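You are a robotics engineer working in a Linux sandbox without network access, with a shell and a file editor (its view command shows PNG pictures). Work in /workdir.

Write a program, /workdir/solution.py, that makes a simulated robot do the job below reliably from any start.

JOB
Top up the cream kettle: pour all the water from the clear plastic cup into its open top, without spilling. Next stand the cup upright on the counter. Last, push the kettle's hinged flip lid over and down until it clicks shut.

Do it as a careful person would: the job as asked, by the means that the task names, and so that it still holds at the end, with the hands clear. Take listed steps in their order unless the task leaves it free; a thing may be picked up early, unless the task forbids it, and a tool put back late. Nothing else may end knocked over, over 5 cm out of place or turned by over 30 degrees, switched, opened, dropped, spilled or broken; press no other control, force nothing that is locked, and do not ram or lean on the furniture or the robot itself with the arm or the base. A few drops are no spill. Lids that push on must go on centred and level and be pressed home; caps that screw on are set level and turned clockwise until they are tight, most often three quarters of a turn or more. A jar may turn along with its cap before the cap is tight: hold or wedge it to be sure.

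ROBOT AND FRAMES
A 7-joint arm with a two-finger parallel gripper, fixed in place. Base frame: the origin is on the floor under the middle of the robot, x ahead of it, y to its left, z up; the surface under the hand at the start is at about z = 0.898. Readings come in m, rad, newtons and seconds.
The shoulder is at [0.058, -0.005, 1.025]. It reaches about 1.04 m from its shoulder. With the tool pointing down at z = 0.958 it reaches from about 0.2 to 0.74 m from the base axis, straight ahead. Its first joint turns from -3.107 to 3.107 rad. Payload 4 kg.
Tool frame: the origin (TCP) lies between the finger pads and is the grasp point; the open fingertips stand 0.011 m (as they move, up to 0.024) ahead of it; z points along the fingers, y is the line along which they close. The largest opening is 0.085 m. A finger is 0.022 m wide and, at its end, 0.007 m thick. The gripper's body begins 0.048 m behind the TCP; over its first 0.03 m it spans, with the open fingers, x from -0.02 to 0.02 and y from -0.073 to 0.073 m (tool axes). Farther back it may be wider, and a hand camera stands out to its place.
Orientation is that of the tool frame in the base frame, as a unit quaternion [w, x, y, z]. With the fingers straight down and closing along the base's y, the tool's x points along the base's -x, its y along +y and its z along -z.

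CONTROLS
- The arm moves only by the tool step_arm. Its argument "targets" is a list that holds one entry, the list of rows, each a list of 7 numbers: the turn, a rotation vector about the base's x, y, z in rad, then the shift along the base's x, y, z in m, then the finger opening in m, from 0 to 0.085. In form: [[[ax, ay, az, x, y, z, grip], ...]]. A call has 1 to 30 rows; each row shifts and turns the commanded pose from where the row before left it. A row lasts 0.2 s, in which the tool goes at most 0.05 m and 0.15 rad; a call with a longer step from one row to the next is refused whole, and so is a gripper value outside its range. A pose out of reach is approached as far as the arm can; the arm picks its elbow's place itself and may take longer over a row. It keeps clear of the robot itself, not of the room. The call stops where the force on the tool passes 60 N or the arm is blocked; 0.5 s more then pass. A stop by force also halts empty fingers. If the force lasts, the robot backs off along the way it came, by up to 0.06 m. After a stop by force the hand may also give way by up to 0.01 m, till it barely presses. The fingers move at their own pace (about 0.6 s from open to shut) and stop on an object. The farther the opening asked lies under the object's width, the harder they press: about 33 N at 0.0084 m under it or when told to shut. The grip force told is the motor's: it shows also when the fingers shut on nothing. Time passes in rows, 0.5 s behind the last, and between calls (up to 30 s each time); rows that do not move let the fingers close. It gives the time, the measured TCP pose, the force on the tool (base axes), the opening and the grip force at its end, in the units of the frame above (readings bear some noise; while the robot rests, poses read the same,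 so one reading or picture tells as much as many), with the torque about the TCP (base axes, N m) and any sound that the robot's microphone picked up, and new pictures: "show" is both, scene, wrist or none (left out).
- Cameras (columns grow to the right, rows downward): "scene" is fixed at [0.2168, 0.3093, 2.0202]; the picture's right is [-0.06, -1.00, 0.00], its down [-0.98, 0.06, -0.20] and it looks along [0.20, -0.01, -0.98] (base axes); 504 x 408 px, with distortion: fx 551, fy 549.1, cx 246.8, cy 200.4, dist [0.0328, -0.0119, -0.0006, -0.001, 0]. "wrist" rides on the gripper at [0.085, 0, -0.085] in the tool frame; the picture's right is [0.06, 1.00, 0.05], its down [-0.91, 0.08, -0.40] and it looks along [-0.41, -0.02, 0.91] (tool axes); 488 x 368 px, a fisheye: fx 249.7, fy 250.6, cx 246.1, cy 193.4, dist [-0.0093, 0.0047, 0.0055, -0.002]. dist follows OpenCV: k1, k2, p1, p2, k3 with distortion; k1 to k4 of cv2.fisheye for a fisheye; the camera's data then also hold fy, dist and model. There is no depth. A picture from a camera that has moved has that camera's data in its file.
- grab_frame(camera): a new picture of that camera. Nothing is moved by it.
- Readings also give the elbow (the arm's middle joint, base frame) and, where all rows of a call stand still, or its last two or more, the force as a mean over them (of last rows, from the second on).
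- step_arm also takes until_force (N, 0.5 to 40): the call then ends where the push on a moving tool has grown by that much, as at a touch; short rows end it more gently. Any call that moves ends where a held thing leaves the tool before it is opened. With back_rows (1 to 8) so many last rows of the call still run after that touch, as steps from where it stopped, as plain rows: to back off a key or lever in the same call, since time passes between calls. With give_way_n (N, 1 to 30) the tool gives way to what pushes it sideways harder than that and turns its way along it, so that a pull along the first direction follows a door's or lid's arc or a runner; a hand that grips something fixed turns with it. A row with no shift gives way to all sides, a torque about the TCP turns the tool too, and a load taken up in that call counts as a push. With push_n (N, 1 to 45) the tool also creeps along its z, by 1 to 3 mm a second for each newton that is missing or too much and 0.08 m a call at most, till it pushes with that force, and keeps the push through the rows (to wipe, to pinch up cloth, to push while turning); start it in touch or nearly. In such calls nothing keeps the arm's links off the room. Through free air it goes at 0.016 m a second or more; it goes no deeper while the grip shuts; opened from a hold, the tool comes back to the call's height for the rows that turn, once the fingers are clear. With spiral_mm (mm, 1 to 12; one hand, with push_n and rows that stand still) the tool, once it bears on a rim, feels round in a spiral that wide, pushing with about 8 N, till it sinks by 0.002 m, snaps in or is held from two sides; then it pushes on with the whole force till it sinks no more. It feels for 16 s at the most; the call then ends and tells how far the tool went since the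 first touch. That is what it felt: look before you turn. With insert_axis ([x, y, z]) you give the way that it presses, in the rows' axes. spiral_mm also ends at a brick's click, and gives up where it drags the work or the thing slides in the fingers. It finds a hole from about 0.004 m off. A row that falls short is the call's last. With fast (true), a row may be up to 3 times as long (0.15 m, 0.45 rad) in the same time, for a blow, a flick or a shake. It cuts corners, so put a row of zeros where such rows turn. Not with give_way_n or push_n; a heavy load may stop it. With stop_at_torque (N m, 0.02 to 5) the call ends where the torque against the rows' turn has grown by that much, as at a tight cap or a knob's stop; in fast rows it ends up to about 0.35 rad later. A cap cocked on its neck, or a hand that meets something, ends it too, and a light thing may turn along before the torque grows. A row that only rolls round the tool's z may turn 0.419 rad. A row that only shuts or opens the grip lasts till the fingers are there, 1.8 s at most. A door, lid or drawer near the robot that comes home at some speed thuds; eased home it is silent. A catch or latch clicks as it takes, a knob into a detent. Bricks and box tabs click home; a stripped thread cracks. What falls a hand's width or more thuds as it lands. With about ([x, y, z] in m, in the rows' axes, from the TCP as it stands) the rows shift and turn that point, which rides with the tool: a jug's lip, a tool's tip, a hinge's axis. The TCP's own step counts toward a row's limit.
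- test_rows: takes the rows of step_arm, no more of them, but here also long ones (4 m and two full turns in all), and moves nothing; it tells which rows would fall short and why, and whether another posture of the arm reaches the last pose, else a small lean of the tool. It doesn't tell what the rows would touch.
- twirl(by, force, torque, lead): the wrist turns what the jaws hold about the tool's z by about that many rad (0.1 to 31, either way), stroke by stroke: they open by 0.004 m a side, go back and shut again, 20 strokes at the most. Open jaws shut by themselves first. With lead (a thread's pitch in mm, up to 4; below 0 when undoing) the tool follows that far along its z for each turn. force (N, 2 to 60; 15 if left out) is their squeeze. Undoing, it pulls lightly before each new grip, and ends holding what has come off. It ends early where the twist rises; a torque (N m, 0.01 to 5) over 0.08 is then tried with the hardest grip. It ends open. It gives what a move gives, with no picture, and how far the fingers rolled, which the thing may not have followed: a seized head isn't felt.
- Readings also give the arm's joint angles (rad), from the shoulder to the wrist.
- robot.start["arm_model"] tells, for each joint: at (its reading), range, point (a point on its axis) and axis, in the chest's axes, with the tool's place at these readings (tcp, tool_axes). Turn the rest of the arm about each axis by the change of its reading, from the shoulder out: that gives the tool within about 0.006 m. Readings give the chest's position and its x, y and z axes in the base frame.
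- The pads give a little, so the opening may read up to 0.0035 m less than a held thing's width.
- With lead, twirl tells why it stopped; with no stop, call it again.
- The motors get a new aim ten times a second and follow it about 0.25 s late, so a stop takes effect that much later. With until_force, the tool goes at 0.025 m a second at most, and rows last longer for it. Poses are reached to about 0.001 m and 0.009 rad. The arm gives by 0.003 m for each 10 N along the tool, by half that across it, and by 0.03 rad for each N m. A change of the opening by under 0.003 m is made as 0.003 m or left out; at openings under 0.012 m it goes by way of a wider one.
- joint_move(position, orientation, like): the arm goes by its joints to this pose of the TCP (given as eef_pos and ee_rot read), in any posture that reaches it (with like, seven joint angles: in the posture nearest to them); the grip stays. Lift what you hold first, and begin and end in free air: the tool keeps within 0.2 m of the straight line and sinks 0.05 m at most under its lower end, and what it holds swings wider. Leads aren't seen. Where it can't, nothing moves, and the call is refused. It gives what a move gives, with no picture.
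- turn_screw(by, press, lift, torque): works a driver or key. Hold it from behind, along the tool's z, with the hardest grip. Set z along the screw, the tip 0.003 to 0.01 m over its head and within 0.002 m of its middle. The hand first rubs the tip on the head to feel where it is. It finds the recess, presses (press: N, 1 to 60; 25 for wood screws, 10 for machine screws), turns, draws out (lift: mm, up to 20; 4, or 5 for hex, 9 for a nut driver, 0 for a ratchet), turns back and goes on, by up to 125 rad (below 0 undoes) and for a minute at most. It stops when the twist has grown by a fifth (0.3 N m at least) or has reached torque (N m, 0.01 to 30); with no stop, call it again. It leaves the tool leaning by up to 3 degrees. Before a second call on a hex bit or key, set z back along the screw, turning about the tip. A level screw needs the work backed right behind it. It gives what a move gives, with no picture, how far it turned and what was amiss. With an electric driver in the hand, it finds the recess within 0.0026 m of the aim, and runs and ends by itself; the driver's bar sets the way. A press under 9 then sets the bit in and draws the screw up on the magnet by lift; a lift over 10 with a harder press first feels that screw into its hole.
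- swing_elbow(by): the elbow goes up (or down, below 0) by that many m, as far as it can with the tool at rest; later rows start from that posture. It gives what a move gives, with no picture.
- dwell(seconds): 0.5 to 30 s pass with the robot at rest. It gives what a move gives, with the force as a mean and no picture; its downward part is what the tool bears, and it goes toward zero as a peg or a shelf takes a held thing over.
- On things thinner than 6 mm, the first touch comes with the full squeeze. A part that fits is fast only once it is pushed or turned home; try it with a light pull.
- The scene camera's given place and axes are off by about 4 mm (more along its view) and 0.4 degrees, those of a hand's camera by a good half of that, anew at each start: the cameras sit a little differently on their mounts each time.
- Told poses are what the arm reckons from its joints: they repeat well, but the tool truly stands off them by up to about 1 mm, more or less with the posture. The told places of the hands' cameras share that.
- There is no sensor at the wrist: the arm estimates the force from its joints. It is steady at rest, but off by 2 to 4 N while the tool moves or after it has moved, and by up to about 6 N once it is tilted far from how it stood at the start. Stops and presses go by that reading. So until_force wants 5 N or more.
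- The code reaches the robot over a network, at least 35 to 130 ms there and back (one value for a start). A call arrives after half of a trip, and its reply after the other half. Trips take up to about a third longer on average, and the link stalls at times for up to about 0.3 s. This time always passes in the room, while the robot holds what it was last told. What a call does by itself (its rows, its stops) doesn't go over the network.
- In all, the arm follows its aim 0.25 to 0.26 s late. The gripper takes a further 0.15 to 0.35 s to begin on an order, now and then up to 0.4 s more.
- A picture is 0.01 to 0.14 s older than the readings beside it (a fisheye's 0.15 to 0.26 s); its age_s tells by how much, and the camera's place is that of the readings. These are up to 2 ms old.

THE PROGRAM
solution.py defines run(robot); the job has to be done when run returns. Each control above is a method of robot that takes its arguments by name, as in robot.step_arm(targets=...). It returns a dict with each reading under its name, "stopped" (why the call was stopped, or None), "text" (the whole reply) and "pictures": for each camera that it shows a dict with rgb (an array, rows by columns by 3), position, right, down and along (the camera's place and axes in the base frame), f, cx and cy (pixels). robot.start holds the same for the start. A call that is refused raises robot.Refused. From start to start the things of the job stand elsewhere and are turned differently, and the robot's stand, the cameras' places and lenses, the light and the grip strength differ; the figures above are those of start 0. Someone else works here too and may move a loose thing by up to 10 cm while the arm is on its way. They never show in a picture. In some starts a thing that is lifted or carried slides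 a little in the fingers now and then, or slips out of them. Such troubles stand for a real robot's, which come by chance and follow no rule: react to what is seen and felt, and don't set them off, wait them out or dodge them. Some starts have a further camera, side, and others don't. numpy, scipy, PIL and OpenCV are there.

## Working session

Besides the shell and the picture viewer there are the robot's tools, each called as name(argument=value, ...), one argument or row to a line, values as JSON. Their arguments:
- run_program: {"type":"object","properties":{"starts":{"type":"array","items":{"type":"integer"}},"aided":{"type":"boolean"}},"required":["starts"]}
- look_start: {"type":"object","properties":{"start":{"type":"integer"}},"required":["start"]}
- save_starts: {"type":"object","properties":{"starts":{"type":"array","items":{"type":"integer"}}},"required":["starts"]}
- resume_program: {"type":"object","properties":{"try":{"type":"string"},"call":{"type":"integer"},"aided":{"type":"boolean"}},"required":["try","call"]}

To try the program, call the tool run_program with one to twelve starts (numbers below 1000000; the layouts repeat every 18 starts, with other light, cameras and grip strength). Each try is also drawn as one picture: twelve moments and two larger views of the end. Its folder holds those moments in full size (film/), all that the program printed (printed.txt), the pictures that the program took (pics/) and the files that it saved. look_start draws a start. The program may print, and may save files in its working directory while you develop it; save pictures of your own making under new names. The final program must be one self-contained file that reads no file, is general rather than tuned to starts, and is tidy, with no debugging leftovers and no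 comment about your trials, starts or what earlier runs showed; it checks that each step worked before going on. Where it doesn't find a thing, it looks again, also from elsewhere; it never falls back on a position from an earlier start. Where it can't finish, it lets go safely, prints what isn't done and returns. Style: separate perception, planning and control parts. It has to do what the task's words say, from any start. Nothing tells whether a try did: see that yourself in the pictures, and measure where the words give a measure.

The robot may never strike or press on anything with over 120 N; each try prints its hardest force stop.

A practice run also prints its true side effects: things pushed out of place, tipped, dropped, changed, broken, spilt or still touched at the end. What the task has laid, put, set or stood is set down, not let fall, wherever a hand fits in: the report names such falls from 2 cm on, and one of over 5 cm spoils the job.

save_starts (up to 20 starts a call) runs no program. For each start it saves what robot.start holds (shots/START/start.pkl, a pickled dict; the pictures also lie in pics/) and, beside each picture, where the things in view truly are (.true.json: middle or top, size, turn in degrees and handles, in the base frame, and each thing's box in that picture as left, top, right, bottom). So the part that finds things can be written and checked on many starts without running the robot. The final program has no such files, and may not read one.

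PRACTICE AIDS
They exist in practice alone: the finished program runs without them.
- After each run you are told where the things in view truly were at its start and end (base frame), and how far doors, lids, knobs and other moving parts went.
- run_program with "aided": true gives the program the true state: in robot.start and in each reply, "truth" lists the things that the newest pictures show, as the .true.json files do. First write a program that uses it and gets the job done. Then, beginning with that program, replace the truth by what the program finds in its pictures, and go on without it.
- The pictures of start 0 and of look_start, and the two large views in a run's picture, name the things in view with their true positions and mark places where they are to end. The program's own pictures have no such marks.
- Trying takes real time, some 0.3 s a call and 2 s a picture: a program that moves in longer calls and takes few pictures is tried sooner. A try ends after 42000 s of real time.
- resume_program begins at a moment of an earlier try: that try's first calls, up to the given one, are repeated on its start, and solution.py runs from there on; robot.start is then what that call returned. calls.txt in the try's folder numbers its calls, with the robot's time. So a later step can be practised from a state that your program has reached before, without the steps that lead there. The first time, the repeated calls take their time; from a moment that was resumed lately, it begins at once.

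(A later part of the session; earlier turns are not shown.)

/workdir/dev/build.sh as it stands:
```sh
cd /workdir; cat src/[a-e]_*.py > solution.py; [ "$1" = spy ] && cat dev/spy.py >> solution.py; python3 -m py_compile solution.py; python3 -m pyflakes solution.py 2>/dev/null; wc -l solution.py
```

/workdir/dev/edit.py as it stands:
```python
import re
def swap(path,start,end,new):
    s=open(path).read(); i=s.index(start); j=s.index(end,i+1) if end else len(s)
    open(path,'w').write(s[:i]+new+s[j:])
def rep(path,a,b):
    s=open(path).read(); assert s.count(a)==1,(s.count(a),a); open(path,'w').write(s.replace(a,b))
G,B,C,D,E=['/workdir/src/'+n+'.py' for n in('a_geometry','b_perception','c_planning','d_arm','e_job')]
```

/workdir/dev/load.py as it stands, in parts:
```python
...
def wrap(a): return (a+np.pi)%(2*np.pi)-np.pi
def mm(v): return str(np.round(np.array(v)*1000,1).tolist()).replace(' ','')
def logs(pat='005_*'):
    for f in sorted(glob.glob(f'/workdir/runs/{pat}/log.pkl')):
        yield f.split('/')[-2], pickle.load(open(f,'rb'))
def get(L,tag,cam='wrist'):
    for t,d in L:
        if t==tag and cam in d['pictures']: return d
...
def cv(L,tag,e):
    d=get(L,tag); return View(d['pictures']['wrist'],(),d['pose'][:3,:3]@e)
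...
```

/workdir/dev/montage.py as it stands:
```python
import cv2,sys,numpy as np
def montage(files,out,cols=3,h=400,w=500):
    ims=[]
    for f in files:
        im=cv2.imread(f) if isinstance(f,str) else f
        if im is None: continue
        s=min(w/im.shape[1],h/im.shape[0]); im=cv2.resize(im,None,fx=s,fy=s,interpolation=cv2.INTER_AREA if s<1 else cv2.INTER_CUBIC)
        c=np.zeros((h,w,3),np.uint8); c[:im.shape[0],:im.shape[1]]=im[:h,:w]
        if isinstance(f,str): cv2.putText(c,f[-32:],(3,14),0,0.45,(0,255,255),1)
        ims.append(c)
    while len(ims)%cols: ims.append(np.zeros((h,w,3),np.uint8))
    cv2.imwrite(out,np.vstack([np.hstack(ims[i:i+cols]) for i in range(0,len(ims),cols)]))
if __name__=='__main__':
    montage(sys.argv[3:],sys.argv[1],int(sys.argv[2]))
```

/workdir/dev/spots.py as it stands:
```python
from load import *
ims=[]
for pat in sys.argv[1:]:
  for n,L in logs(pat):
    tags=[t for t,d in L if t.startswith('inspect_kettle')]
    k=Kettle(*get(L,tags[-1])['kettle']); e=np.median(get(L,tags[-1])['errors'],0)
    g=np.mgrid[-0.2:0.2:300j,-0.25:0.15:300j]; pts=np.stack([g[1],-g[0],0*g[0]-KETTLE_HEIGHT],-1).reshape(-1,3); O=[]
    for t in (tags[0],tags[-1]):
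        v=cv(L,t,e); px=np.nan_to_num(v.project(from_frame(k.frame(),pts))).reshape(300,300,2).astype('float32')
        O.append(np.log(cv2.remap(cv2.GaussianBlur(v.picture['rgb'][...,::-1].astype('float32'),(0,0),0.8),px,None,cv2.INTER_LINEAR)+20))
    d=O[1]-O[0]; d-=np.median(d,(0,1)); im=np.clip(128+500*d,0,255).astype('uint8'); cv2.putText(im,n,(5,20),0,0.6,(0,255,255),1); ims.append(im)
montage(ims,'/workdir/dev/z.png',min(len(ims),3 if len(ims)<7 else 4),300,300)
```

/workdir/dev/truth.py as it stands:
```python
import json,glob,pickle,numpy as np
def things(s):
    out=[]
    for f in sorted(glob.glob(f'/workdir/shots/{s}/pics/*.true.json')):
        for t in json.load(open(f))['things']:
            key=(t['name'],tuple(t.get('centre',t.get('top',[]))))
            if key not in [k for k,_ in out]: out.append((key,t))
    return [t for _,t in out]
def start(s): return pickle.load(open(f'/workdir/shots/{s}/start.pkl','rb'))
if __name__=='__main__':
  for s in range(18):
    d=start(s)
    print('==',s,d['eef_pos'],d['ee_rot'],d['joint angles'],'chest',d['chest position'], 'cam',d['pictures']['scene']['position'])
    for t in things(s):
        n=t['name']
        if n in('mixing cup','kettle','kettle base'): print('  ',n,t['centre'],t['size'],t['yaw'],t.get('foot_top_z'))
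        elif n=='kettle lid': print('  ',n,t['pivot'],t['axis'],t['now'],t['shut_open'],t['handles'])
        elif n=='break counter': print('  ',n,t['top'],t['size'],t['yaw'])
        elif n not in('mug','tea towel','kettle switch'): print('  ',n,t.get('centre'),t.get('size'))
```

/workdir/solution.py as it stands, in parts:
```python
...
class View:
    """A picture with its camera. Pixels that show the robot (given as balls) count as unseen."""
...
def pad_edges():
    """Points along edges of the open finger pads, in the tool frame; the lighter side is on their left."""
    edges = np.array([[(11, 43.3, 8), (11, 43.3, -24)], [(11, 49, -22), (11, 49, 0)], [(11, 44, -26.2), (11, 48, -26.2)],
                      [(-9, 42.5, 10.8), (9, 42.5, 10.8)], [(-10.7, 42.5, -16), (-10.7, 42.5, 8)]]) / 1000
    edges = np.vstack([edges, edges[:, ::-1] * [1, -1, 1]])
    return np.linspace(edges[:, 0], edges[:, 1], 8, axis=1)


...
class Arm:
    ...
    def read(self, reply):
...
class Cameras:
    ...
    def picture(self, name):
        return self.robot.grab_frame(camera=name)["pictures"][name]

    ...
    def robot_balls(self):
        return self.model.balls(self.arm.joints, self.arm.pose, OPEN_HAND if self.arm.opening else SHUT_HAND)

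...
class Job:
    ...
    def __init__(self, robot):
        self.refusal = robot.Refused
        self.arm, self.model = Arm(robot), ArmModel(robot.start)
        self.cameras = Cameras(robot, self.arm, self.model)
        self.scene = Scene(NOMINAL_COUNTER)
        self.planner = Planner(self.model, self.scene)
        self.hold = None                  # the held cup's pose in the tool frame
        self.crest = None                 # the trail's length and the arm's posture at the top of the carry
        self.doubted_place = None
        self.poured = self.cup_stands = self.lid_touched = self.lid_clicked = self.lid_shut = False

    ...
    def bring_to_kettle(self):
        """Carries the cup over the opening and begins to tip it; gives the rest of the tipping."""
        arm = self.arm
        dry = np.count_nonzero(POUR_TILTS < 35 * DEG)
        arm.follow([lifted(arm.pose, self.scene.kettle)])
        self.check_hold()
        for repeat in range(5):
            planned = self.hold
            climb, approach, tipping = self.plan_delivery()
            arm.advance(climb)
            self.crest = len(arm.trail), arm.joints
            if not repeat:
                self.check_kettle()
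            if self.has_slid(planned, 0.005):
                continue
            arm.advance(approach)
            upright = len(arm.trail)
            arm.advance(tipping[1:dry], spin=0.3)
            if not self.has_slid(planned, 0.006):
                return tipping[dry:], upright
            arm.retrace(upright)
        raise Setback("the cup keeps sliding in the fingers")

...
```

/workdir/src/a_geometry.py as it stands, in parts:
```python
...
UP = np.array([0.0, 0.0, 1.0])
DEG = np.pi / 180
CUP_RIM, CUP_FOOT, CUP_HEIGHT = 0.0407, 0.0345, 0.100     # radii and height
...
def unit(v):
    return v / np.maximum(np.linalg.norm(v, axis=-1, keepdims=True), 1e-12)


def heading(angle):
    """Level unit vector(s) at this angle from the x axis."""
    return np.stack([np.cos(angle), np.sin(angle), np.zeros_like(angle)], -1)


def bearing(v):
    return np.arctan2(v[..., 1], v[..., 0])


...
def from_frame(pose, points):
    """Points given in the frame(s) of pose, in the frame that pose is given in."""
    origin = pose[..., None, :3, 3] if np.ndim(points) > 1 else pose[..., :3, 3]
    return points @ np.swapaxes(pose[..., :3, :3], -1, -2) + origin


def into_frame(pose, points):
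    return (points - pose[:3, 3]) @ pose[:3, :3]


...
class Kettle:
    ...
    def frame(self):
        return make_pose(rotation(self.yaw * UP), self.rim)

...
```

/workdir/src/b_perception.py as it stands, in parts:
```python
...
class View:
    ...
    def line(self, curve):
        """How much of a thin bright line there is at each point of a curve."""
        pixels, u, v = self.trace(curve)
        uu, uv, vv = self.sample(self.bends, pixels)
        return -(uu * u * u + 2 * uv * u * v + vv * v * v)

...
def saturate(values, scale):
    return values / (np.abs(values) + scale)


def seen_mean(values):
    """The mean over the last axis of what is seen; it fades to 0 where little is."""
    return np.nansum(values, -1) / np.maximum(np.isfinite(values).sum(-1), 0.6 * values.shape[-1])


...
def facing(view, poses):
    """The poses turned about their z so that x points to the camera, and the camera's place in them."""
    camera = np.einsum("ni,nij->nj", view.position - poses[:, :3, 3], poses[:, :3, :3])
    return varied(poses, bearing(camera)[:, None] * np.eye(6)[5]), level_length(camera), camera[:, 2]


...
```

View /workdir/dev/z1.png

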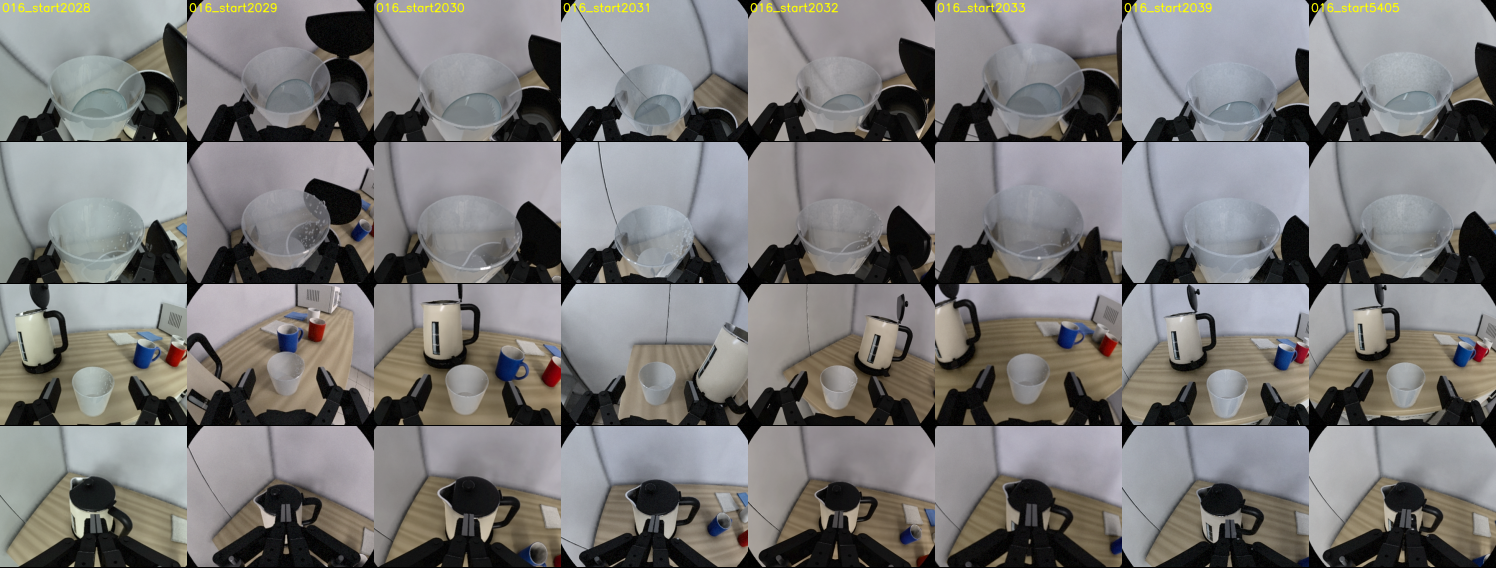

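View /workdir/dev/z.png

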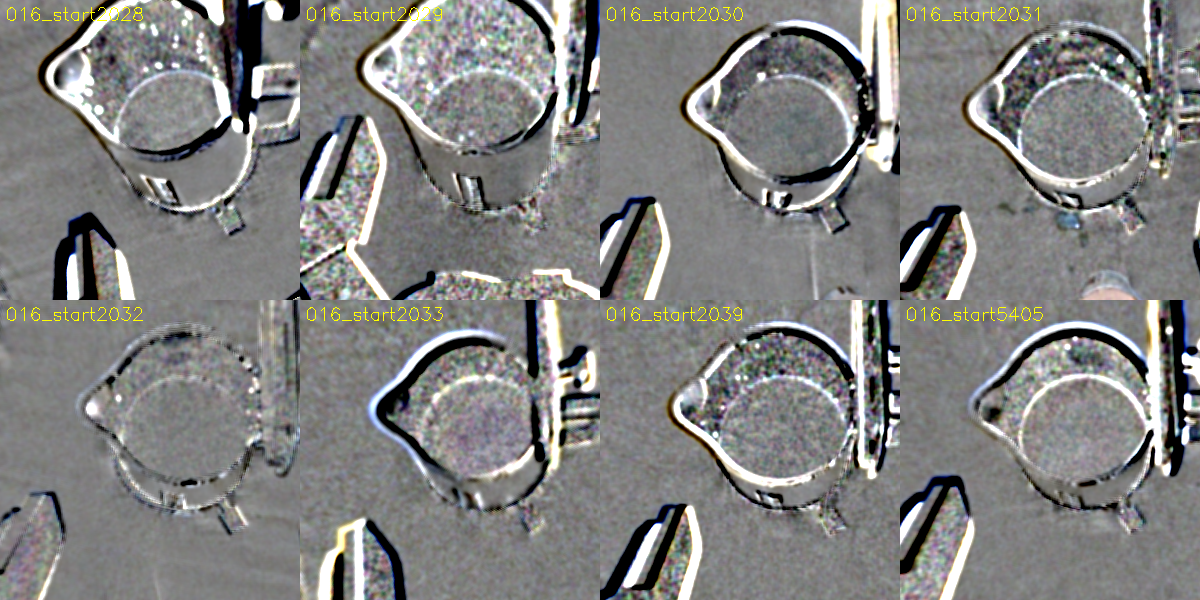

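```bash
cd /workdir/dev && sed -n '/take_cup4/,/let_go/p' ../runs/016_start2031/trace.txt | grep -v test_ | awk '$2=="PIC"{print "   ",$3,$5} $2!="PIC"{print $1,$2,$4,$5,$7,$9,$10,$12}' | cut -c1-130; cat > fill.py <<'EOF'
from load import *
for pat in sys.argv[1:]:
  for n,L in logs(pat):
    tags=[t for t,d in L if 'wrist' in d['pictures']]
    if 'pour0' not in tags or 'bring_to_kettle1' not in tags: continue
    d=get(L,'bring_to_kettle0'); e=np.median(d['errors'],0); v=cv(L,'bring_to_kettle0',e); cup=d['pose']@get(L,'bring_to_kettle1')['hold']
    depths=np.arange(0.015,0.088,0.0004)[:,None,None]; radii=CUP_RIM-0.002+(CUP_FOOT-CUP_RIM)*depths/CUP_HEIGHT
    arcs=from_frame(facing(v,cup[None])[0],heading(np.linspace(125,235,30)*DEG)*radii-UP*depths)
    lev=depths.ravel()[np.argmax(seen_mean(saturate(-v.line(arcs),0.015)))]
    b=get(L,[t for t in tags if t.startswith('bring')][-1]); p=get(L,'pour0'); c=b['pose']@p['hold']; k=Kettle(*p['kettle'])
    ax=c[:3,2]; to=unit(ax*[1,1,0]); lip=c[:3,3]+CUP_RIM*unit(to-ax*(ax@to))
    print(n,'water %.0f under rim'%(lev*1000),'tilt %.0f'%(np.arccos(ax[2])/DEG),'towards %.0f'%(wrap(bearing(to)-k.yaw)/DEG),'swing %.0f'%(wrap(bearing(to)-bearing(p['pose'][:3,2]))/DEG),'lip',mm(into_frame(k.frame(),lip)),'slide in pour',mm(get(L,'put_cup_down0')['hold'][:3,3]-p['hold'][:3,3]))
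EOF
python3 fill.py '007*' '009*' '012*' '013*' '016*'; python3 spots.py '012*' '013*201*' '013*202[02-7]' '014*'
```

```text
    take_cup4 None
31 take_cup 57.5 [0.1187,0.5243,0.9521] [0.3,-0.7,3.9] 0.08 17.5 [0.29,0.96,-0.93,2.2,1.19,-0.53,0.09]
32 take_cup 59.0 [0.1189,0.5241,0.9666] [0.7,-2.3,0.1] 0.0809 24.3 [0.26,0.93,-0.97,2.2,1.21,-0.5,0.03]
    take_cup5 [38.9,0.5,-10.9]
34 bring_to_kettle 60.8 [0.1191,0.5238,1.0858] [1.7,-1.0,1.0] 0.0809 23.8 [0.07,0.72,-1.27,2.09,1.67,-0.38,-0.7]
    bring_to_kettle0 [31.5,0.1,-7.9]
37 bring_to_kettle 64.6 [0.1378,0.5489,1.3143] [-0.3,-1.0,2.7] 0.0803 22.9 [-0.0,0.24,-1.17,1.58,2.1,-0.84,-1.71]
    bring_to_kettle1 [31.5,0.2,-7.7]
41 bring_to_kettle 68.6 [0.2124,0.6473,1.2455] [-0.1,-0.5,3.4] 0.0803 23.0 [0.33,0.46,-1.07,1.58,2.25,-0.3,-1.76]
42 bring_to_kettle 71.2 [0.2018,0.6465,1.27] [1.2,-0.6,1.4] 0.0803 22.9 [0.37,0.46,-0.96,1.49,2.15,-0.53,-2.18]
    bring_to_kettle2 [31.9,0.1,-6.6]
44 pour 76.9 [0.2344,0.651,1.3008] [0.4,-0.2,2.9] 0.0792 18.8 [0.32,0.7,-1.01,1.46,1.72,-0.74,-2.93]
45 pour 80.5 [0.2339,0.6511,1.3005] [0.2,-0.7,3.2] 0.0792 19.7 [0.32,0.7,-1.01,1.46,1.72,-0.74,-2.93]
46 pour 85.5 [0.2128,0.6473,1.2451] [0.6,-2.4,3.3] 0.0792 19.4 [0.34,0.46,-1.05,1.58,2.22,-0.31,-1.74]
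47 pour 88.1 [0.2126,0.6474,1.2453] [1.2,-3.1,4.0] 0.0792 19.0 [0.34,0.46,-1.05,1.58,2.22,-0.31,-1.74]
48 grips_cup 89.1 [0.2125,0.6475,1.2463] [0.8,-1.8,4.6] 0.0792 25.5 [0.34,0.45,-1.05,1.58,2.22,-0.32,-1.74]
    pour0 [32.1,-0.2,-6.8]
50 leave_kettle 92.6 [0.1377,0.5483,1.3134] [0.7,-0.3,2.1] 0.0783 23.3 [0.0,0.23,-1.16,1.59,2.08,-0.85,-1.68]
51 put_cup_down 95.3 [0.1192,0.524,1.0855] [0.7,-0.1,2.5] 0.0777 22.0 [0.09,0.7,-1.23,2.09,1.68,-0.41,-0.72]
52 grips_cup 96.5 [0.1196,0.5241,1.0859] [0.5,-0.2,2.4] 0.0777 22.2 [0.09,0.7,-1.23,2.09,1.68,-0.41,-0.72]
    put_cup_down0 [32.2,-0.7,-6.1]
54 put_cup_down 100.9 [0.1201,0.5223,0.9976] [0.7,-0.7,4.4] 0.0777 22.2 [0.2,0.9,-1.05,2.18,1.29,-0.47,-0.08]
    put_cup_down1 [43.4,0.4,-9.1]
56 put_cup_down 103.2 [0.1196,0.5228,0.9603] [-0.5,-1.2,3.9] 0.0777 22.1 [0.26,0.96,-0.95,2.2,1.2,-0.53,0.09]
57 touch_down 105.9 [0.1205,0.5235,0.9485] [0.7,-0.2,6.4] 0.0777 22.5 [0.28,0.99,-0.92,2.2,1.19,-0.54,0.12]
58 let_go 107.3 [0.1205,0.5235,0.9486] [0.5,-0.3,5.9] 0.0853 0.2 [0.28,0.99,-0.92,2.2,1.19,-0.54,0.12]
007_start11 water 67 under rim tilt 30 towards -20 swing -90 lip [-19.8,3.6,99.9] slide in pour [7.0,0.0,-1.0]
007_start12 water 67 under rim tilt 30 towards 34 swing -73 lip [-18.7,-5.6,129.8] slide in pour [-0.8,0.2,0.1]
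007_start14 water 68 under rim tilt 29 towards -15 swing -89 lip [-23.1,-5.9,101.5] slide in pour [-0.3,-0.2,0.1]
007_start16 water 64 under rim tilt 30 towards 34 swing -60 lip [-18.6,-6.9,94.5] slide in pour [-0.1,-0.1,0.2]
007_start17 water 67 under rim tilt 30 towards 41 swing -59 lip [-18.1,-6.4,91.9] slide in pour [2.5,0.2,-0.2]
007_start9 water 60 under rim tilt 30 towards 41 swing -59 lip [-17.9,-8.0,91.4] slide in pour [0.2,-0.1,0.1]
009_start17 water 68 under rim tilt 29 towards 25 swing -75 lip [-17.5,-3.0,103.7] slide in pour [0.5,0.2,-0.3]
009_start9 water 60 under rim tilt 30 towards 42 swing -58 lip [-18.5,-6.5,92.6] slide in pour [0.1,-0.2,-0.3]
012_start141 water 66 under rim tilt 31 towards 69 swing -91 lip [-15.9,-21.8,178.7] slide in pour [-0.1,0.2,0.3]
013_start2016 water 65 under rim tilt 30 towards 36 swing -60 lip [-18.1,-7.5,94.7] slide in pour [0.1,0.2,-0.0]
013_start2017 water 62 under rim tilt 29 towards 41 swing -61 lip [-16.6,-8.8,92.5] slide in pour [0.2,-0.7,0.5]
013_start2018 water 65 under rim tilt 31 towards 33 swing -74 lip [-17.3,-5.4,127.9] slide in pour [11.1,0.4,-2.4]
013_start2019 water 62 under rim tilt 30 towards -13 swing -91 lip [-23.8,-7.9,97.5] slide in pour [2.1,0.4,-0.6]
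013_start2020 water 59 under rim tilt 30 towards 27 swing -61 lip [-19.0,-6.1,99.9] slide in pour [0.0,-0.2,0.2]
013_start2021 water 61 under rim tilt 31 towards 41 swing -77 lip [-16.5,-8.9,150.0] slide in pour [0.3,0.5,-0.1]
013_start2022 water 66 under rim tilt 30 towards -6 swing -90 lip [-23.8,-8.3,97.8] slide in pour [-0.5,0.1,0.4]
013_start2023 water 63 under rim tilt 29 towards 33 swing -60 lip [-17.7,-6.2,100.6] slide in pour [-0.2,-0.4,0.7]
013_start2024 water 63 under rim tilt 30 towards 36 swing -59 lip [-18.3,-5.7,95.0] slide in pour [4.9,0.1,-0.3]
013_start2025 water 59 under rim tilt 30 towards 41 swing -59 lip [-15.4,-6.8,97.7] slide in pour [0.4,-0.1,0.3]
013_start2026 water 67 under rim tilt 31 towards 41 swing -57 lip [-18.7,-6.2,92.1] slide in pour [3.5,-0.6,-1.9]
013_start2027 water 66 under rim tilt 30 towards -20 swing -89 lip [-18.0,5.4,102.1] slide in pour [3.8,0.4,-0.8]
016_start2028 water 61 under rim tilt 30 towards 39 swing -58 lip [-21.8,4.0,97.4] slide in pour [-0.1,0.5,-0.1]
016_start2029 water 65 under rim tilt 30 towards -41 swing -75 lip [-17.0,8.1,91.7] slide in pour [0.3,-0.2,-0.6]
016_start2030 water 60 under rim tilt 30 towards -17 swing -90 lip [-23.3,-5.3,98.4] slide in pour [0.5,0.0,-0.4]
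016_start2031 water 61 under rim tilt 30 towards 67 swing -92 lip [-17.0,-21.1,172.4] slide in pour [0.1,-0.5,0.7]
016_start2032 water 69 under rim tilt 30 towards -5 swing -89 lip [-24.0,-7.5,97.7] slide in pour [0.4,0.2,0.3]
016_start2033 water 66 under rim tilt 29 towards 37 swing -74 lip [-18.2,-6.5,95.1] slide in pour [-0.2,0.8,0.4]
016_start2039 water 62 under rim tilt 29 towards -17 swing -103 lip [-19.2,3.4,98.8] slide in pour [9.3,0.5,-1.4]
016_start5405 water 59 under rim tilt 31 towards -19 swing -106 lip [-18.6,3.2,96.2] slide in pour [0.3,-0.3,0.3]
```

View /workdir/dev/z.png

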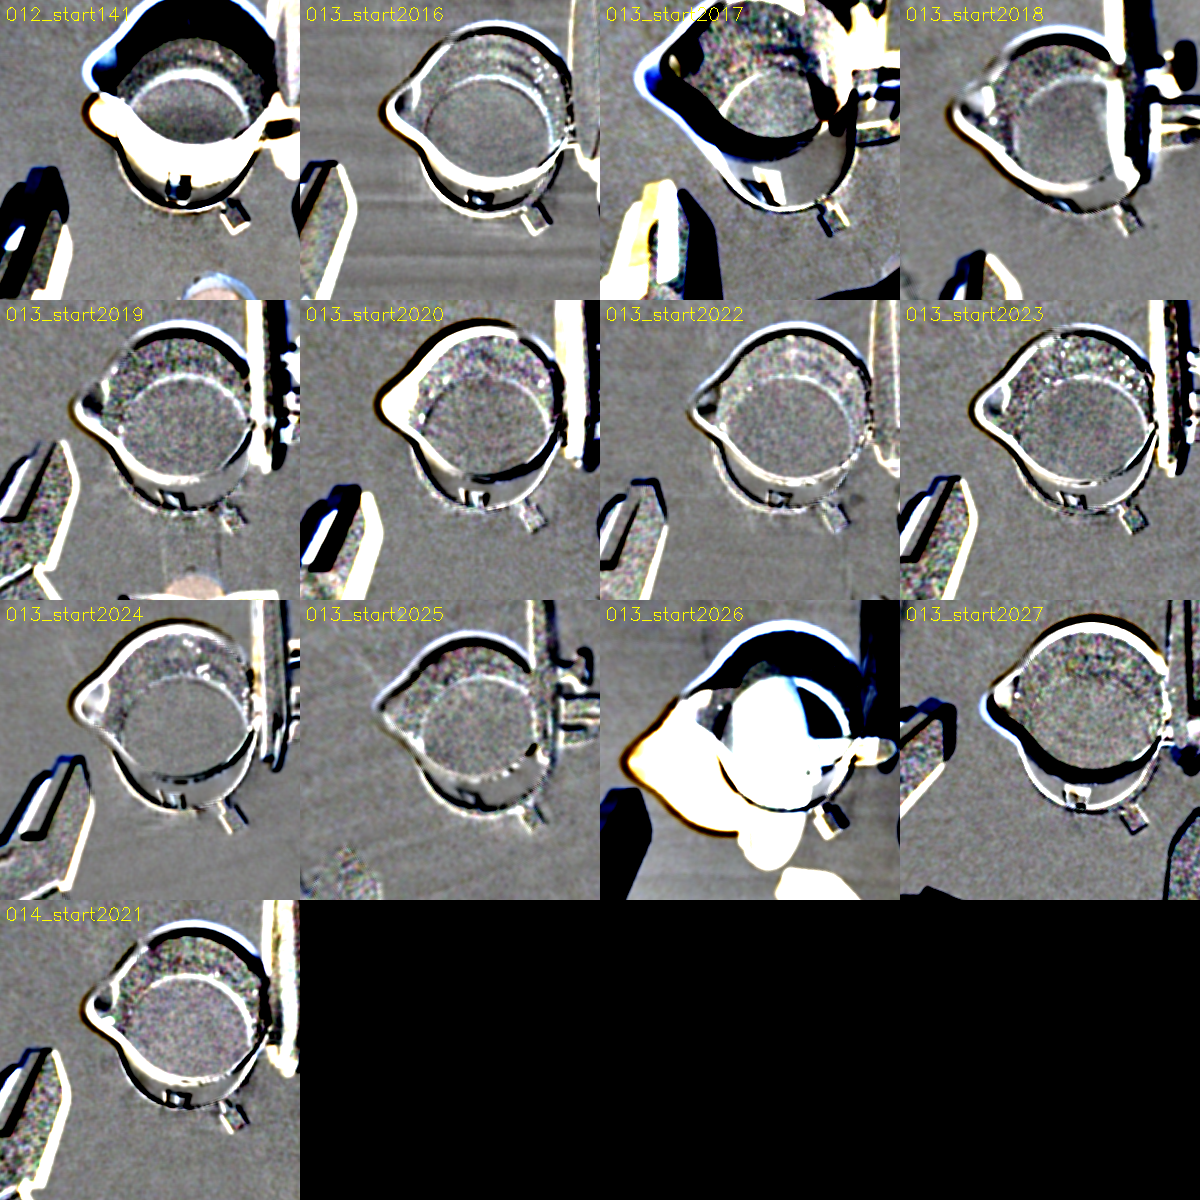

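```bash
cd /workdir && sh dev/build.sh && awk 'length>120{print FILENAME":"FNR": "$0}' src/*.py; python3 - <<'EOF'
import ast,re,collections
s=open('/workdir/solution.py').read(); t=ast.parse(s)
uses=collections.Counter()
for n in ast.walk(t):
    if isinstance(n,ast.Name) and isinstance(n.ctx,ast.Load): uses[n.id]+=1
    if isinstance(n,ast.Attribute) and isinstance(n.ctx,ast.Load): uses[n.attr]+=1
d=set()
for n in ast.walk(t):
    if isinstance(n,(ast.FunctionDef,ast.ClassDef)): d.add(n.name)
    if isinstance(n,ast.Name) and isinstance(n.ctx,ast.Store): d.add(n.id)
    if isinstance(n,ast.Attribute) and isinstance(n.ctx,ast.Store): d.add(n.attr)
    if isinstance(n,ast.alias): d.add(n.asname or n.name)
print('unused',sorted(x for x in d if not uses[x]))
for f in ast.walk(t):
    if isinstance(f,ast.FunctionDef):
        loads={n.id for n in ast.walk(f) if isinstance(n,ast.Name) and isinstance(n.ctx,ast.Load)}
        st={n.id for n in ast.walk(f) if isinstance(n,ast.Name) and isinstance(n.ctx,ast.Store)}|{a.arg for a in f.args.args}
        if st-loads-{'_'}: print(f.name,st-loads-{'_'})
print(re.findall(r'.*(?:open\(|truth|pickle|print\(|trial|imwrite).*',s)); print('triple blanks',len(re.findall(r'\n{4,}',s)))
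EOF
```

```text
1311 solution.py
src/b_perception.py:124:         children = parents + 0.5 * (one - other) * random.random((400, 1)) + random.normal(size=(400, 6)) * size * spread
src/b_perception.py:328:     edges = np.array([[(11, 43.3, 8), (11, 43.3, -24)], [(11, 49, -22), (11, 49, 0)], [(11, 44, -26.2), (11, 48, -26.2)],
src/d_arm.py:124:         return [View(self.picture(name), self.robot_balls()) for name in self.robot.start["pictures"] if name != "wrist"]
unused ['_', '__init__', 'run']
['            print(f"Setback: {trouble}")', '    print("Not done: " + "; ".join(undone) if undone else "Done: water poured, cup stood on the counter, lid shut.")']
triple blanks 1
```

```bash
cd /workdir/dev && python3 - <<'EOF'
from edit import *
rep(B,'''        children = parents + 0.5 * (one - other) * random.random((400, 1)) + random.normal(size=(400, 6)) * size * spread
''','''        children = (parents + 0.5 * (one - other) * random.random((400, 1))
                    + random.normal(size=(400, 6)) * size * spread)
''')
swap(B,'    edges = np.array([[(11, 43.3, 8)','    edges = np.vstack([edges, edges','''    edges = np.array([[(11, 43.3, 8), (11, 43.3, -24)], [(11, 49, -22), (11, 49, 0)],
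                      [(11, 44, -26.2), (11, 48, -26.2)], [(-9, 42.5, 10.8), (9, 42.5, 10.8)],
                      [(-10.7, 42.5, -16), (-10.7, 42.5, 8)]]) / 1000
''')
rep(D,'''        return [View(self.picture(name), self.robot_balls()) for name in self.robot.start["pictures"] if name != "wrist"]
''','''        names = [name for name in self.robot.start["pictures"] if name != "wrist"]
        return [View(self.picture(name), self.robot_balls()) for name in names]
''')
rep(E,'''        self.doubted_place = None
''','''        self.doubted_place = None         # the kettle's place when a view from afar last missed it
''')
rep(E,'''gives the rest of the tipping."""''','''gives the rest of the tipping,
        and the trail's length where the cup was still upright."""''')
s=open(G).read().rstrip('\n')+'\n\n'; open(G,'w').write(s)
for f in (B,C): s=open(f).read().rstrip('\n')+'\n\n'; open(f,'w').write(s)
for f in (B,C,D): s='\n'+open(f).read().lstrip('\n'); open(f,'w').write(s)
EOF
sh build.sh; cd ..; awk 'length>120' solution.py; grep -n -B4 -A1 '^# [PC][a-z]*$' solution.py | cut -c1-60; grep -c Spy solution.py; tail -7 solution.py; md5sum solution.py
```

```text
1315 solution.py
127-    """A step did not work out."""
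128-
129-
130-# ======================================================
131:# Perception
132-# ======================================================
--
472-    return -into_frame(tool, pose[:3, 3]) if score > 0.3
473-
474-
475-# ======================================================
476:# Planning
477-# ======================================================
--
874-        return list(paths[index]), q
875-
876-
877-# ======================================================
878:# Control
879-# ======================================================
0


def run(robot):
    job = Job(robot)
    job.work()
    undone = job.left_undone()
    print("Not done: " + "; ".join(undone) if undone else "Done: water poured, cup stood on the counter, lid shut.")
0b84c57a66ba565f7877a9ba7766872c  solution.py
```

run_program(
  starts=[731415],
)

```text
start 731415: the program ran to its end; ended at 165 s after 99 calls; force stops 0; side effects: none; picture: runs/017_start731415/film.png
truly, at the start (base frame, m): mixing cup middle [0.367, 0.419, 0.95], turned -19.0 degrees; kettle middle [0.56, 0.442, 1.014], turned -75.0 degrees; break counter top [0.589, -0.12, 0.9], turned -86.0 degrees; kettle lid middle [0.566, 0.422, 1.172], turned to 82.0 degrees (shut 0.0, open 82.0); mug middle [0.537, 0.131, 0.947], turned -153.0 degrees; mug middle [0.408, -0.122, 0.947], turned -126.0 degrees; tea towel middle [0.719, 0.029, 0.902], its own corners [[0.638, 0.101, 0.9], [0.637, 0.094, 0.902], [0.641, 0.095, 0.904], [0.645, 0.098, 0.906]], 27% lying open; kettle switch middle [0.473, 0.394, 0.938], turned to 0.0 degrees (shut 0.0, open 14.0); mug middle [0.511, -0.25, 0.947], turned -82.0 degrees; tea towel middle [0.735, -0.21, 0.902], its own corners [[0.648, -0.146, 0.9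], [0.648, -0.153, 0.902], [0.652, -0.151, 0.904], [0.656, -0.148, 0.906]], 27% lying open
truly, at the end (base frame, m): mixing cup middle [0.367, 0.419, 0.95], turned -19.0 degrees; kettle middle [0.56, 0.443, 1.013], turned -75.0 degrees; break counter top [0.589, -0.12, 0.9], turned -86.0 degrees; kettle lid middle [0.553, 0.47, 1.114], turned to -0.0 degrees (shut 0.0, open 82.0); kettle switch middle [0.473, 0.394, 0.938], turned to 0.0 degrees (shut 0.0, open 14.0); kettle base middle [0.549, 0.478, 0.911], turned -81.0 degrees; mug middle [0.537, 0.131, 0.947], turned -153.0 degrees
truly, parts that move: kettle lid turns from 0 (shut) to 82 (open) degrees: 82 at the start, -0 to 82 on the way, -0 at the end; kettle switch turns from 0 (shut) to 14 (open) degrees: 0 at the start, 0 to 0 on the way, 0 at the end; spare glove drawer slides from 0 (shut) to 376 (open) mm: 0 at the start, 0 to 0 on the way, 0 at the end; towel drawer slides from 0 (shut) to 376 (open) mm: 0 at the start, 0 to 0 on the way, 0 at the end
Done: water poured, cup stood on the counter, lid shut.
```

run_program(
  starts=[450000,90001,180002,270004,360005,540006,630007,720008,810009],
)

```text
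start 450000: the program ran to its end; ended at 162 s after 89 calls; force stops 0; side effects: none; picture: runs/018_start450000/film.png
truly, at the start (base frame, m): mixing cup middle [0.316, 0.204, 0.948], turned 153.0 degrees; kettle middle [0.501, 0.445, 1.012], turned -83.0 degrees; break counter top [0.568, -0.125, 0.898], turned -84.0 degrees; kettle lid middle [0.504, 0.423, 1.171], turned to 82.0 degrees (shut 0.0, open 82.0); mug middle [0.461, 0.17, 0.946], turned -41.0 degrees; mug middle [0.404, -0.064, 0.946], turned -49.0 degrees; mug middle [0.555, -0.149, 0.946], turned -108.0 degrees; tea towel middle [0.691, 0.029, 0.901], its own corners [[0.607, 0.097, 0.899], [0.607, 0.091, 0.901], [0.611, 0.092, 0.903], [0.615, 0.095, 0.905]], 27% lying open; kettle switch middle [0.408, 0.409, 0.936], turned to 0.0 degrees (shut 0.0, open 14.0); kettle base middle [0.496, 0.471, 0.91], turned -72.0 degrees; tea towel middle [0.718, -0.209, 0.901], its own corners [[0.628, -0.149, 0.899], [0.629, -0.156, 0.901], [0.632, -0.154, 0.903], [0.636, -0.151, 0.905]], 27% lying open
truly, at the end (base frame, m): mixing cup middle [0.317, 0.204, 0.948], turned 153.0 degrees; kettle middle [0.501, 0.445, 1.012], turned -83.0 degrees; break counter top [0.568, -0.125, 0.898], turned -84.0 degrees; kettle lid middle [0.498, 0.473, 1.113], turned to -0.0 degrees (shut 0.0, open 82.0); kettle switch middle [0.408, 0.409, 0.936], turned to 0.0 degrees (shut 0.0, open 14.0); kettle base middle [0.496, 0.471, 0.91], turned -72.0 degrees; mug middle [0.461, 0.17, 0.946], turned -41.0 degrees
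truly, parts that move: kettle lid turns from 0 (shut) to 82 (open) degrees: 82 at the start, -0 to 82 on the way, -0 at the end; kettle switch turns from 0 (shut) to 14 (open) degrees: 0 at the start, 0 to 0 on the way, 0 at the end; spare glove drawer slides from 0 (shut) to 376 (open) mm: 0 at the start, 0 to 0 on the way, 0 at the end
Done: water poured, cup stood on the counter, lid shut.

start 90001: the program ran to its end; ended at 150 s after 86 calls; force stops 0; side effects: none; picture: runs/018_start90001/film.png
truly, at the start (base frame, m): mixing cup middle [0.401, 0.304, 0.943], turned -133.0 degrees; kettle middle [0.606, 0.361, 1.007], turned -110.0 degrees; break counter top [0.569, -0.213, 0.893], turned -94.0 degrees; kettle lid middle [0.599, 0.34, 1.165], turned to 82.0 degrees (shut 0.0, open 82.0); mug middle [0.506, 0.017, 0.94], turned -69.0 degrees; mug middle [0.401, -0.22, 0.94], turned -29.0 degrees; mug middle [0.491, -0.325, 0.94], turned -142.0 degrees; tea towel middle [0.718, -0.084, 0.896], its own corners [[0.648, -0.002, 0.894], [0.647, -0.008, 0.895], [0.651, -0.008, 0.897], [0.655, -0.005, 0.899]], 27% lying open; kettle switch middle [0.507, 0.372, 0.931], turned to 0.0 degrees (shut 0.0, open 14.0)
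truly, at the end (base frame, m): mixing cup middle [0.402, 0.304, 0.943], turned -128.0 degrees; kettle middle [0.606, 0.361, 1.007], turned -110.0 degrees; kettle lid middle [0.617, 0.387, 1.107], turned to -0.0 degrees (shut 0.0, open 82.0); kettle switch middle [0.507, 0.372, 0.931], turned to 0.0 degrees (shut 0.0, open 14.0); kettle base middle [0.621, 0.389, 0.904], turned -102.0 degrees; mug middle [0.506, 0.017, 0.94], turned -69.0 degrees
truly, parts that move: kettle lid turns from 0 (shut) to 82 (open) degrees: 82 at the start, -0 to 82 on the way, -0 at the end; kettle switch turns from 0 (shut) to 14 (open) degrees: 0 at the start, 0 to 0 on the way, 0 at the end; spare glove drawer slides from 0 (shut) to 376 (open) mm: 0 at the start, 0 to 0 on the way, 0 at the end; towel drawer slides from 0 (shut) to 376 (open) mm: 0 at the start, 0 to 0 on the way, 0 at the end
Done: water poured, cup stood on the counter, lid shut.

start 180002: the program ran to its end; ended at 159 s after 91 calls; force stops 0; side effects: none; picture: runs/018_start180002/film.png
truly, at the start (base frame, m): mixing cup middle [0.373, 0.111, 0.951], turned 40.0 degrees; kettle middle [0.552, 0.372, 1.015], turned -116.0 degrees; break counter top [0.553, -0.201, 0.901], turned -90.0 degrees; kettle lid middle [0.543, 0.352, 1.173], turned to 82.0 degrees (shut 0.0, open 82.0); mug middle [0.48, -0.095, 0.948], turned -134.0 degrees; mug middle [0.415, -0.223, 0.948], turned -112.0 degrees; tea towel middle [0.694, -0.062, 0.903], its own corners [[0.618, 0.015, 0.902], [0.617, 0.009, 0.903], [0.621, 0.009, 0.905], [0.625, 0.012, 0.907]], 27% lying open; mug middle [0.549, -0.318, 0.948], turned -86.0 degrees; kettle switch middle [0.454, 0.392, 0.939], turned to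 0.0 degrees (shut 0.0, open 14.0)
truly, at the end (base frame, m): mixing cup middle [0.373, 0.111, 0.951], turned 40.0 degrees; kettle middle [0.552, 0.372, 1.015], turned -116.0 degrees; break counter top [0.553, -0.201, 0.901], turned -90.0 degrees; kettle lid middle [0.564, 0.397, 1.115], turned to -0.0 degrees (shut 0.0, open 82.0); kettle switch middle [0.454, 0.392, 0.939], turned to 0.0 degrees (shut 0.0, open 14.0); kettle base middle [0.567, 0.403, 0.912], turned -107.0 degrees
truly, parts that move: kettle lid turns from 0 (shut) to 82 (open) degrees: 82 at the start, -0 to 82 on the way, -0 at the end; kettle switch turns from 0 (shut) to 14 (open) degrees: 0 at the start, 0 to 0 on the way, 0 at the end
Done: water poured, cup stood on the counter, lid shut.

start 270004: the program ran to its end; ended at 160 s after 94 calls; force stops 0; side effects: none; picture: runs/018_start270004/film.png
truly, at the start (base frame, m): mixing cup middle [0.339, 0.234, 0.95], turned -107.0 degrees; kettle middle [0.588, 0.326, 1.014], turned -95.0 degrees; break counter top [0.52, -0.233, 0.9], turned -96.0 degrees; kettle lid middle [0.587, 0.304, 1.173], turned to 81.7 degrees (shut 0.0, open 82.0); mug middle [0.404, 0.058, 0.948], turned -71.0 degrees; mug middle [0.35, -0.123, 0.948], turned -127.0 degrees; mug middle [0.466, -0.312, 0.948], turned -112.0 degrees; kettle switch middle [0.49, 0.31, 0.938], turned to 0.0 degrees (shut 0.0, open 14.0); tea towel middle [0.673, -0.107, 0.903], its own corners [[0.605, -0.023, 0.901], [0.604, -0.03, 0.903], [0.608, -0.029, 0.904], [0.612, -0.027, 0.907]], 27% lying open
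truly, at the end (base frame, m): mixing cup middle [0.34, 0.234, 0.95], turned -113.0 degrees; kettle middle [0.588, 0.326, 1.014], turned -95.0 degrees; break counter top [0.52, -0.233, 0.9], turned -96.0 degrees; kettle lid middle [0.591, 0.354, 1.115], turned to -0.0 degrees (shut 0.0, open 82.0); kettle switch middle [0.49, 0.31, 0.938], turned to 0.0 degrees (shut 0.0, open 14.0); kettle base middle [0.592, 0.362, 0.912], turned -94.0 degrees; mug middle [0.404, 0.058, 0.948], turned -71.0 degrees
truly, parts that move: kettle lid turns from 0 (shut) to 82 (open) degrees: 81.7 at the start, -0 to 81.7 on the way, -0 at the end; kettle switch turns from 0 (shut) to 14 (open) degrees: 0 at the start, 0 to 0 on the way, 0 at the end; spare glove drawer slides from 0 (shut) to 376 (open) mm: 0 at the start, 0 to 0 on the way, 0 at the end
Done: water poured, cup stood on the counter, lid shut.

start 360005: the program ran to its end; ended at 787 s after 531 calls; force stops 2, the hardest at 77 N; side effects: mixing cup tipped; picture: runs/018_start360005/film.png
truly, at the start (base frame, m): mixing cup middle [0.387, 0.036, 0.943], turned -109.0 degrees; kettle middle [0.649, -0.045, 1.007], turned -134.0 degrees; break counter top [0.279, -0.487, 0.893], turned -130.0 degrees; kettle lid middle [0.634, -0.062, 1.166], turned to 81.9 degrees (shut 0.0, open 82.0); kettle switch middle [0.563, 0.005, 0.931], turned to 0.0 degrees (shut 0.0, open 14.0); mug middle [0.301, -0.287, 0.941], turned -139.0 degrees; kettle base middle [0.673, -0.028, 0.905], turned -139.0 degrees
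truly, at the end (base frame, m): mixing cup middle [-0.018, 0.478, 0.032], turned 45.0 degrees; kettle middle [0.649, -0.046, 1.007], turned -135.0 degrees; break counter top [0.279, -0.487, 0.893], turned -130.0 degrees; kettle lid middle [0.669, -0.026, 1.111], turned to 2.9 degrees (shut 0.0, open 82.0); mug middle [0.301, -0.287, 0.941], turned -139.0 degrees; kettle switch middle [0.563, 0.005, 0.931], turned to 0.0 degrees (shut 0.0, open 14.0)
truly, parts that move: kettle lid turns from 0 (shut) to 82 (open) degrees: 81.9 at the start, 2.9 to 81.9 on the way, 2.9 at the end; kettle switch turns from 0 (shut) to 14 (open) degrees: 0 at the start, 0 to 0 on the way, 0 at the end; spare glove drawer slides from 0 (shut) to 376 (open) mm: 0 at the start, 0 to 0 on the way, 0 at the end; microwave door turns from 0 (shut) to 100 (open) degrees: 0 at the start, 0 to 0 on the way, 0 at the end
Setback: the arm stopped: stopped in row 11: the held thing left the tool; the commanded pose is now the measured one
Setback: no upright clear cup is to be seen
Setback: no upright clear cup is to be seen
Setback: no upright clear cup is to be seen
Setback: no upright clear cup is to be seen
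Setback: no upright clear cup is to be seen
Not done: standing the emptied cup on the counter; clicking the lid shut

start 540006: the program ran to its end; ended at 165 s after 91 calls; force stops 0; side effects: none; picture: runs/018_start540006/film.png
truly, at the start (base frame, m): mixing cup middle [0.358, 0.238, 0.947], turned 2.0 degrees; kettle middle [0.601, 0.314, 1.01], turned -93.0 degrees; break counter top [0.533, -0.262, 0.897], turned -96.0 degrees; kettle lid middle [0.6, 0.292, 1.169], turned to 82.0 degrees (shut 0.0, open 82.0); mug middle [0.447, -0.074, 0.944], turned -122.0 degrees; tea towel middle [0.688, -0.139, 0.899], its own corners [[0.621, -0.054, 0.897], [0.62, -0.06, 0.899], [0.624, -0.06, 0.901], [0.628, -0.058, 0.903]], 27% lying open; mug middle [0.345, -0.236, 0.944], turned -97.0 degrees; kettle switch middle [0.503, 0.295, 0.934], turned to 0.0 degrees (shut 0.0, open 14.0); kettle base middle [0.604, 0.351, 0.908], turned -87.0 degrees
truly, at the end (base frame, m): mixing cup middle [0.357, 0.238, 0.947], turned -4.0 degrees; kettle middle [0.601, 0.314, 1.01], turned -93.0 degrees; kettle lid middle [0.603, 0.342, 1.111], turned to -0.0 degrees (shut 0.0, open 82.0); kettle switch middle [0.503, 0.295, 0.934], turned to 0.0 degrees (shut 0.0, open 14.0); kettle base middle [0.604, 0.351, 0.908], turned -87.0 degrees
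truly, parts that move: kettle lid turns from 0 (shut) to 82 (open) degrees: 82 at the start, -0 to 82 on the way, -0 at the end; kettle switch turns from 0 (shut) to 14 (open) degrees: 0 at the start, 0 to 0 on the way, 0 at the end; spare glove drawer slides from 0 (shut) to 376 (open) mm: 0 at the start, 0 to 0 on the way, 0 at the end
Done: water poured, cup stood on the counter, lid shut.

start 630007: the program ran to its end; ended at 166 s after 93 calls; force stops 0; side effects: none; picture: runs/018_start630007/film.png
truly, at the start (base frame, m): mixing cup middle [0.347, 0.172, 0.954], turned -18.0 degrees; kettle middle [0.56, 0.372, 1.017], turned -100.0 degrees; break counter top [0.579, -0.197, 0.904], turned -88.0 degrees; kettle lid middle [0.556, 0.35, 1.176], turned to 82.0 degrees (shut 0.0, open 82.0); mug middle [0.467, 0.006, 0.951], turned -135.0 degrees; mug middle [0.444, -0.152, 0.951], turned -133.0 degrees; kettle switch middle [0.46, 0.366, 0.942], turned to 0.0 degrees (shut 0.0, open 14.0); tea towel middle [0.713, -0.051, 0.906], its own corners [[0.634, 0.022, 0.904], [0.634, 0.016, 0.906], [0.638, 0.017, 0.908], [0.642, 0.02, 0.91]], 27% lying open; mug middle [0.49, -0.378, 0.951], turned -47.0 degrees
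truly, at the end (base frame, m): mixing cup middle [0.347, 0.171, 0.954], turned -29.0 degrees; kettle middle [0.56, 0.372, 1.017], turned -100.0 degrees; break counter top [0.579, -0.197, 0.904], turned -88.0 degrees; kettle lid middle [0.565, 0.4, 1.118], turned to -0.0 degrees (shut 0.0, open 82.0); kettle switch middle [0.46, 0.366, 0.942], turned to 0.0 degrees (shut 0.0, open 14.0); kettle base middle [0.565, 0.405, 0.915], turned -84.0 degrees
truly, parts that move: kettle lid turns from 0 (shut) to 82 (open) degrees: 82 at the start, -0 to 82 on the way, -0 at the end; kettle switch turns from 0 (shut) to 14 (open) degrees: 0 at the start, 0 to 0 on the way, 0 at the end; spare glove drawer slides from 0 (shut) to 376 (open) mm: 0 at the start, 0 to 0 on the way, 0 at the end
Done: water poured, cup stood on the counter, lid shut.

start 720008: the program ran to its end; ended at 155 s after 88 calls; force stops 0; side effects: none; picture: runs/018_start720008/film.png
truly, at the start (base frame, m): mixing cup middle [0.342, 0.12, 0.941], turned -40.0 degrees; kettle middle [0.548, 0.381, 1.005], turned -103.0 degrees; break counter top [0.566, -0.185, 0.891], turned -87.0 degrees; kettle lid middle [0.544, 0.359, 1.164], turned to 82.0 degrees (shut 0.0, open 82.0); mug middle [0.419, -0.02, 0.939], turned -70.0 degrees; mug middle [0.527, 0.13, 0.939], turned -123.0 degrees; mug middle [0.491, -0.24, 0.939], turned -130.0 degrees; tea towel middle [0.699, -0.038, 0.894], its own corners [[0.619, 0.035, 0.892], [0.619, 0.028, 0.894], [0.623, 0.029, 0.896], [0.626, 0.032, 0.898]], 27% lying open; kettle switch middle [0.449, 0.379, 0.929], turned to 0.0 degrees (shut 0.0, open 14.0)
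truly, at the end (base frame, m): mixing cup middle [0.343, 0.12, 0.941], turned -40.0 degrees; kettle middle [0.548, 0.381, 1.005], turned -103.0 degrees; break counter top [0.566, -0.185, 0.891], turned -87.0 degrees; kettle lid middle [0.555, 0.408, 1.106], turned to -0.0 degrees (shut 0.0, open 82.0); kettle switch middle [0.449, 0.379, 0.929], turned to 0.0 degrees (shut 0.0, open 14.0); kettle base middle [0.559, 0.414, 0.903], turned -95.0 degrees; mug middle [0.527, 0.13, 0.939], turned -123.0 degrees
truly, parts that move: kettle lid turns from 0 (shut) to 82 (open) degrees: 82 at the start, -0 to 82 on the way, -0 at the end; kettle switch turns from 0 (shut) to 14 (open) degrees: 0 at the start, 0 to 0 on the way, 0 at the end
Done: water poured, cup stood on the counter, lid shut.

start 810009: the program ran to its end; ended at 158 s after 83 calls; force stops 0; side effects: none; picture: runs/018_start810009/film.png
truly, at the start (base frame, m): mixing cup middle [0.341, 0.101, 0.952], turned -109.0 degrees; kettle middle [0.551, 0.361, 1.016], turned -109.0 degrees; break counter top [0.549, -0.202, 0.902], turned -90.0 degrees; kettle lid middle [0.544, 0.34, 1.175], turned to 82.0 degrees (shut 0.0, open 82.0); mug middle [0.496, -0.179, 0.95], turned -66.0 degrees; tea towel middle [0.689, -0.062, 0.905], its own corners [[0.613, 0.015, 0.903], [0.612, 0.008, 0.905], [0.616, 0.009, 0.907], [0.62, 0.012, 0.909]], 27% lying open; mug middle [0.466, -0.344, 0.95], turned -79.0 degrees; kettle switch middle [0.452, 0.369, 0.94], turned to 0.0 degrees (shut 0.0, open 14.0)
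truly, at the end (base frame, m): mixing cup middle [0.342, 0.101, 0.952], turned -114.0 degrees; kettle middle [0.551, 0.361, 1.016], turned -109.0 degrees; break counter top [0.549, -0.202, 0.902], turned -90.0 degrees; kettle lid middle [0.56, 0.387, 1.117], turned to -0.0 degrees (shut 0.0, open 82.0); kettle switch middle [0.452, 0.369, 0.94], turned to 0.0 degrees (shut 0.0, open 14.0); kettle base middle [0.557, 0.392, 0.914], turned -92.0 degrees
truly, parts that move: kettle lid turns from 0 (shut) to 82 (open) degrees: 82 at the start, -0 to 82 on the way, -0 at the end; kettle switch turns from 0 (shut) to 14 (open) degrees: 0 at the start, 0 to 0 on the way, 0 at the end
Done: water poured, cup stood on the counter, lid shut.
```

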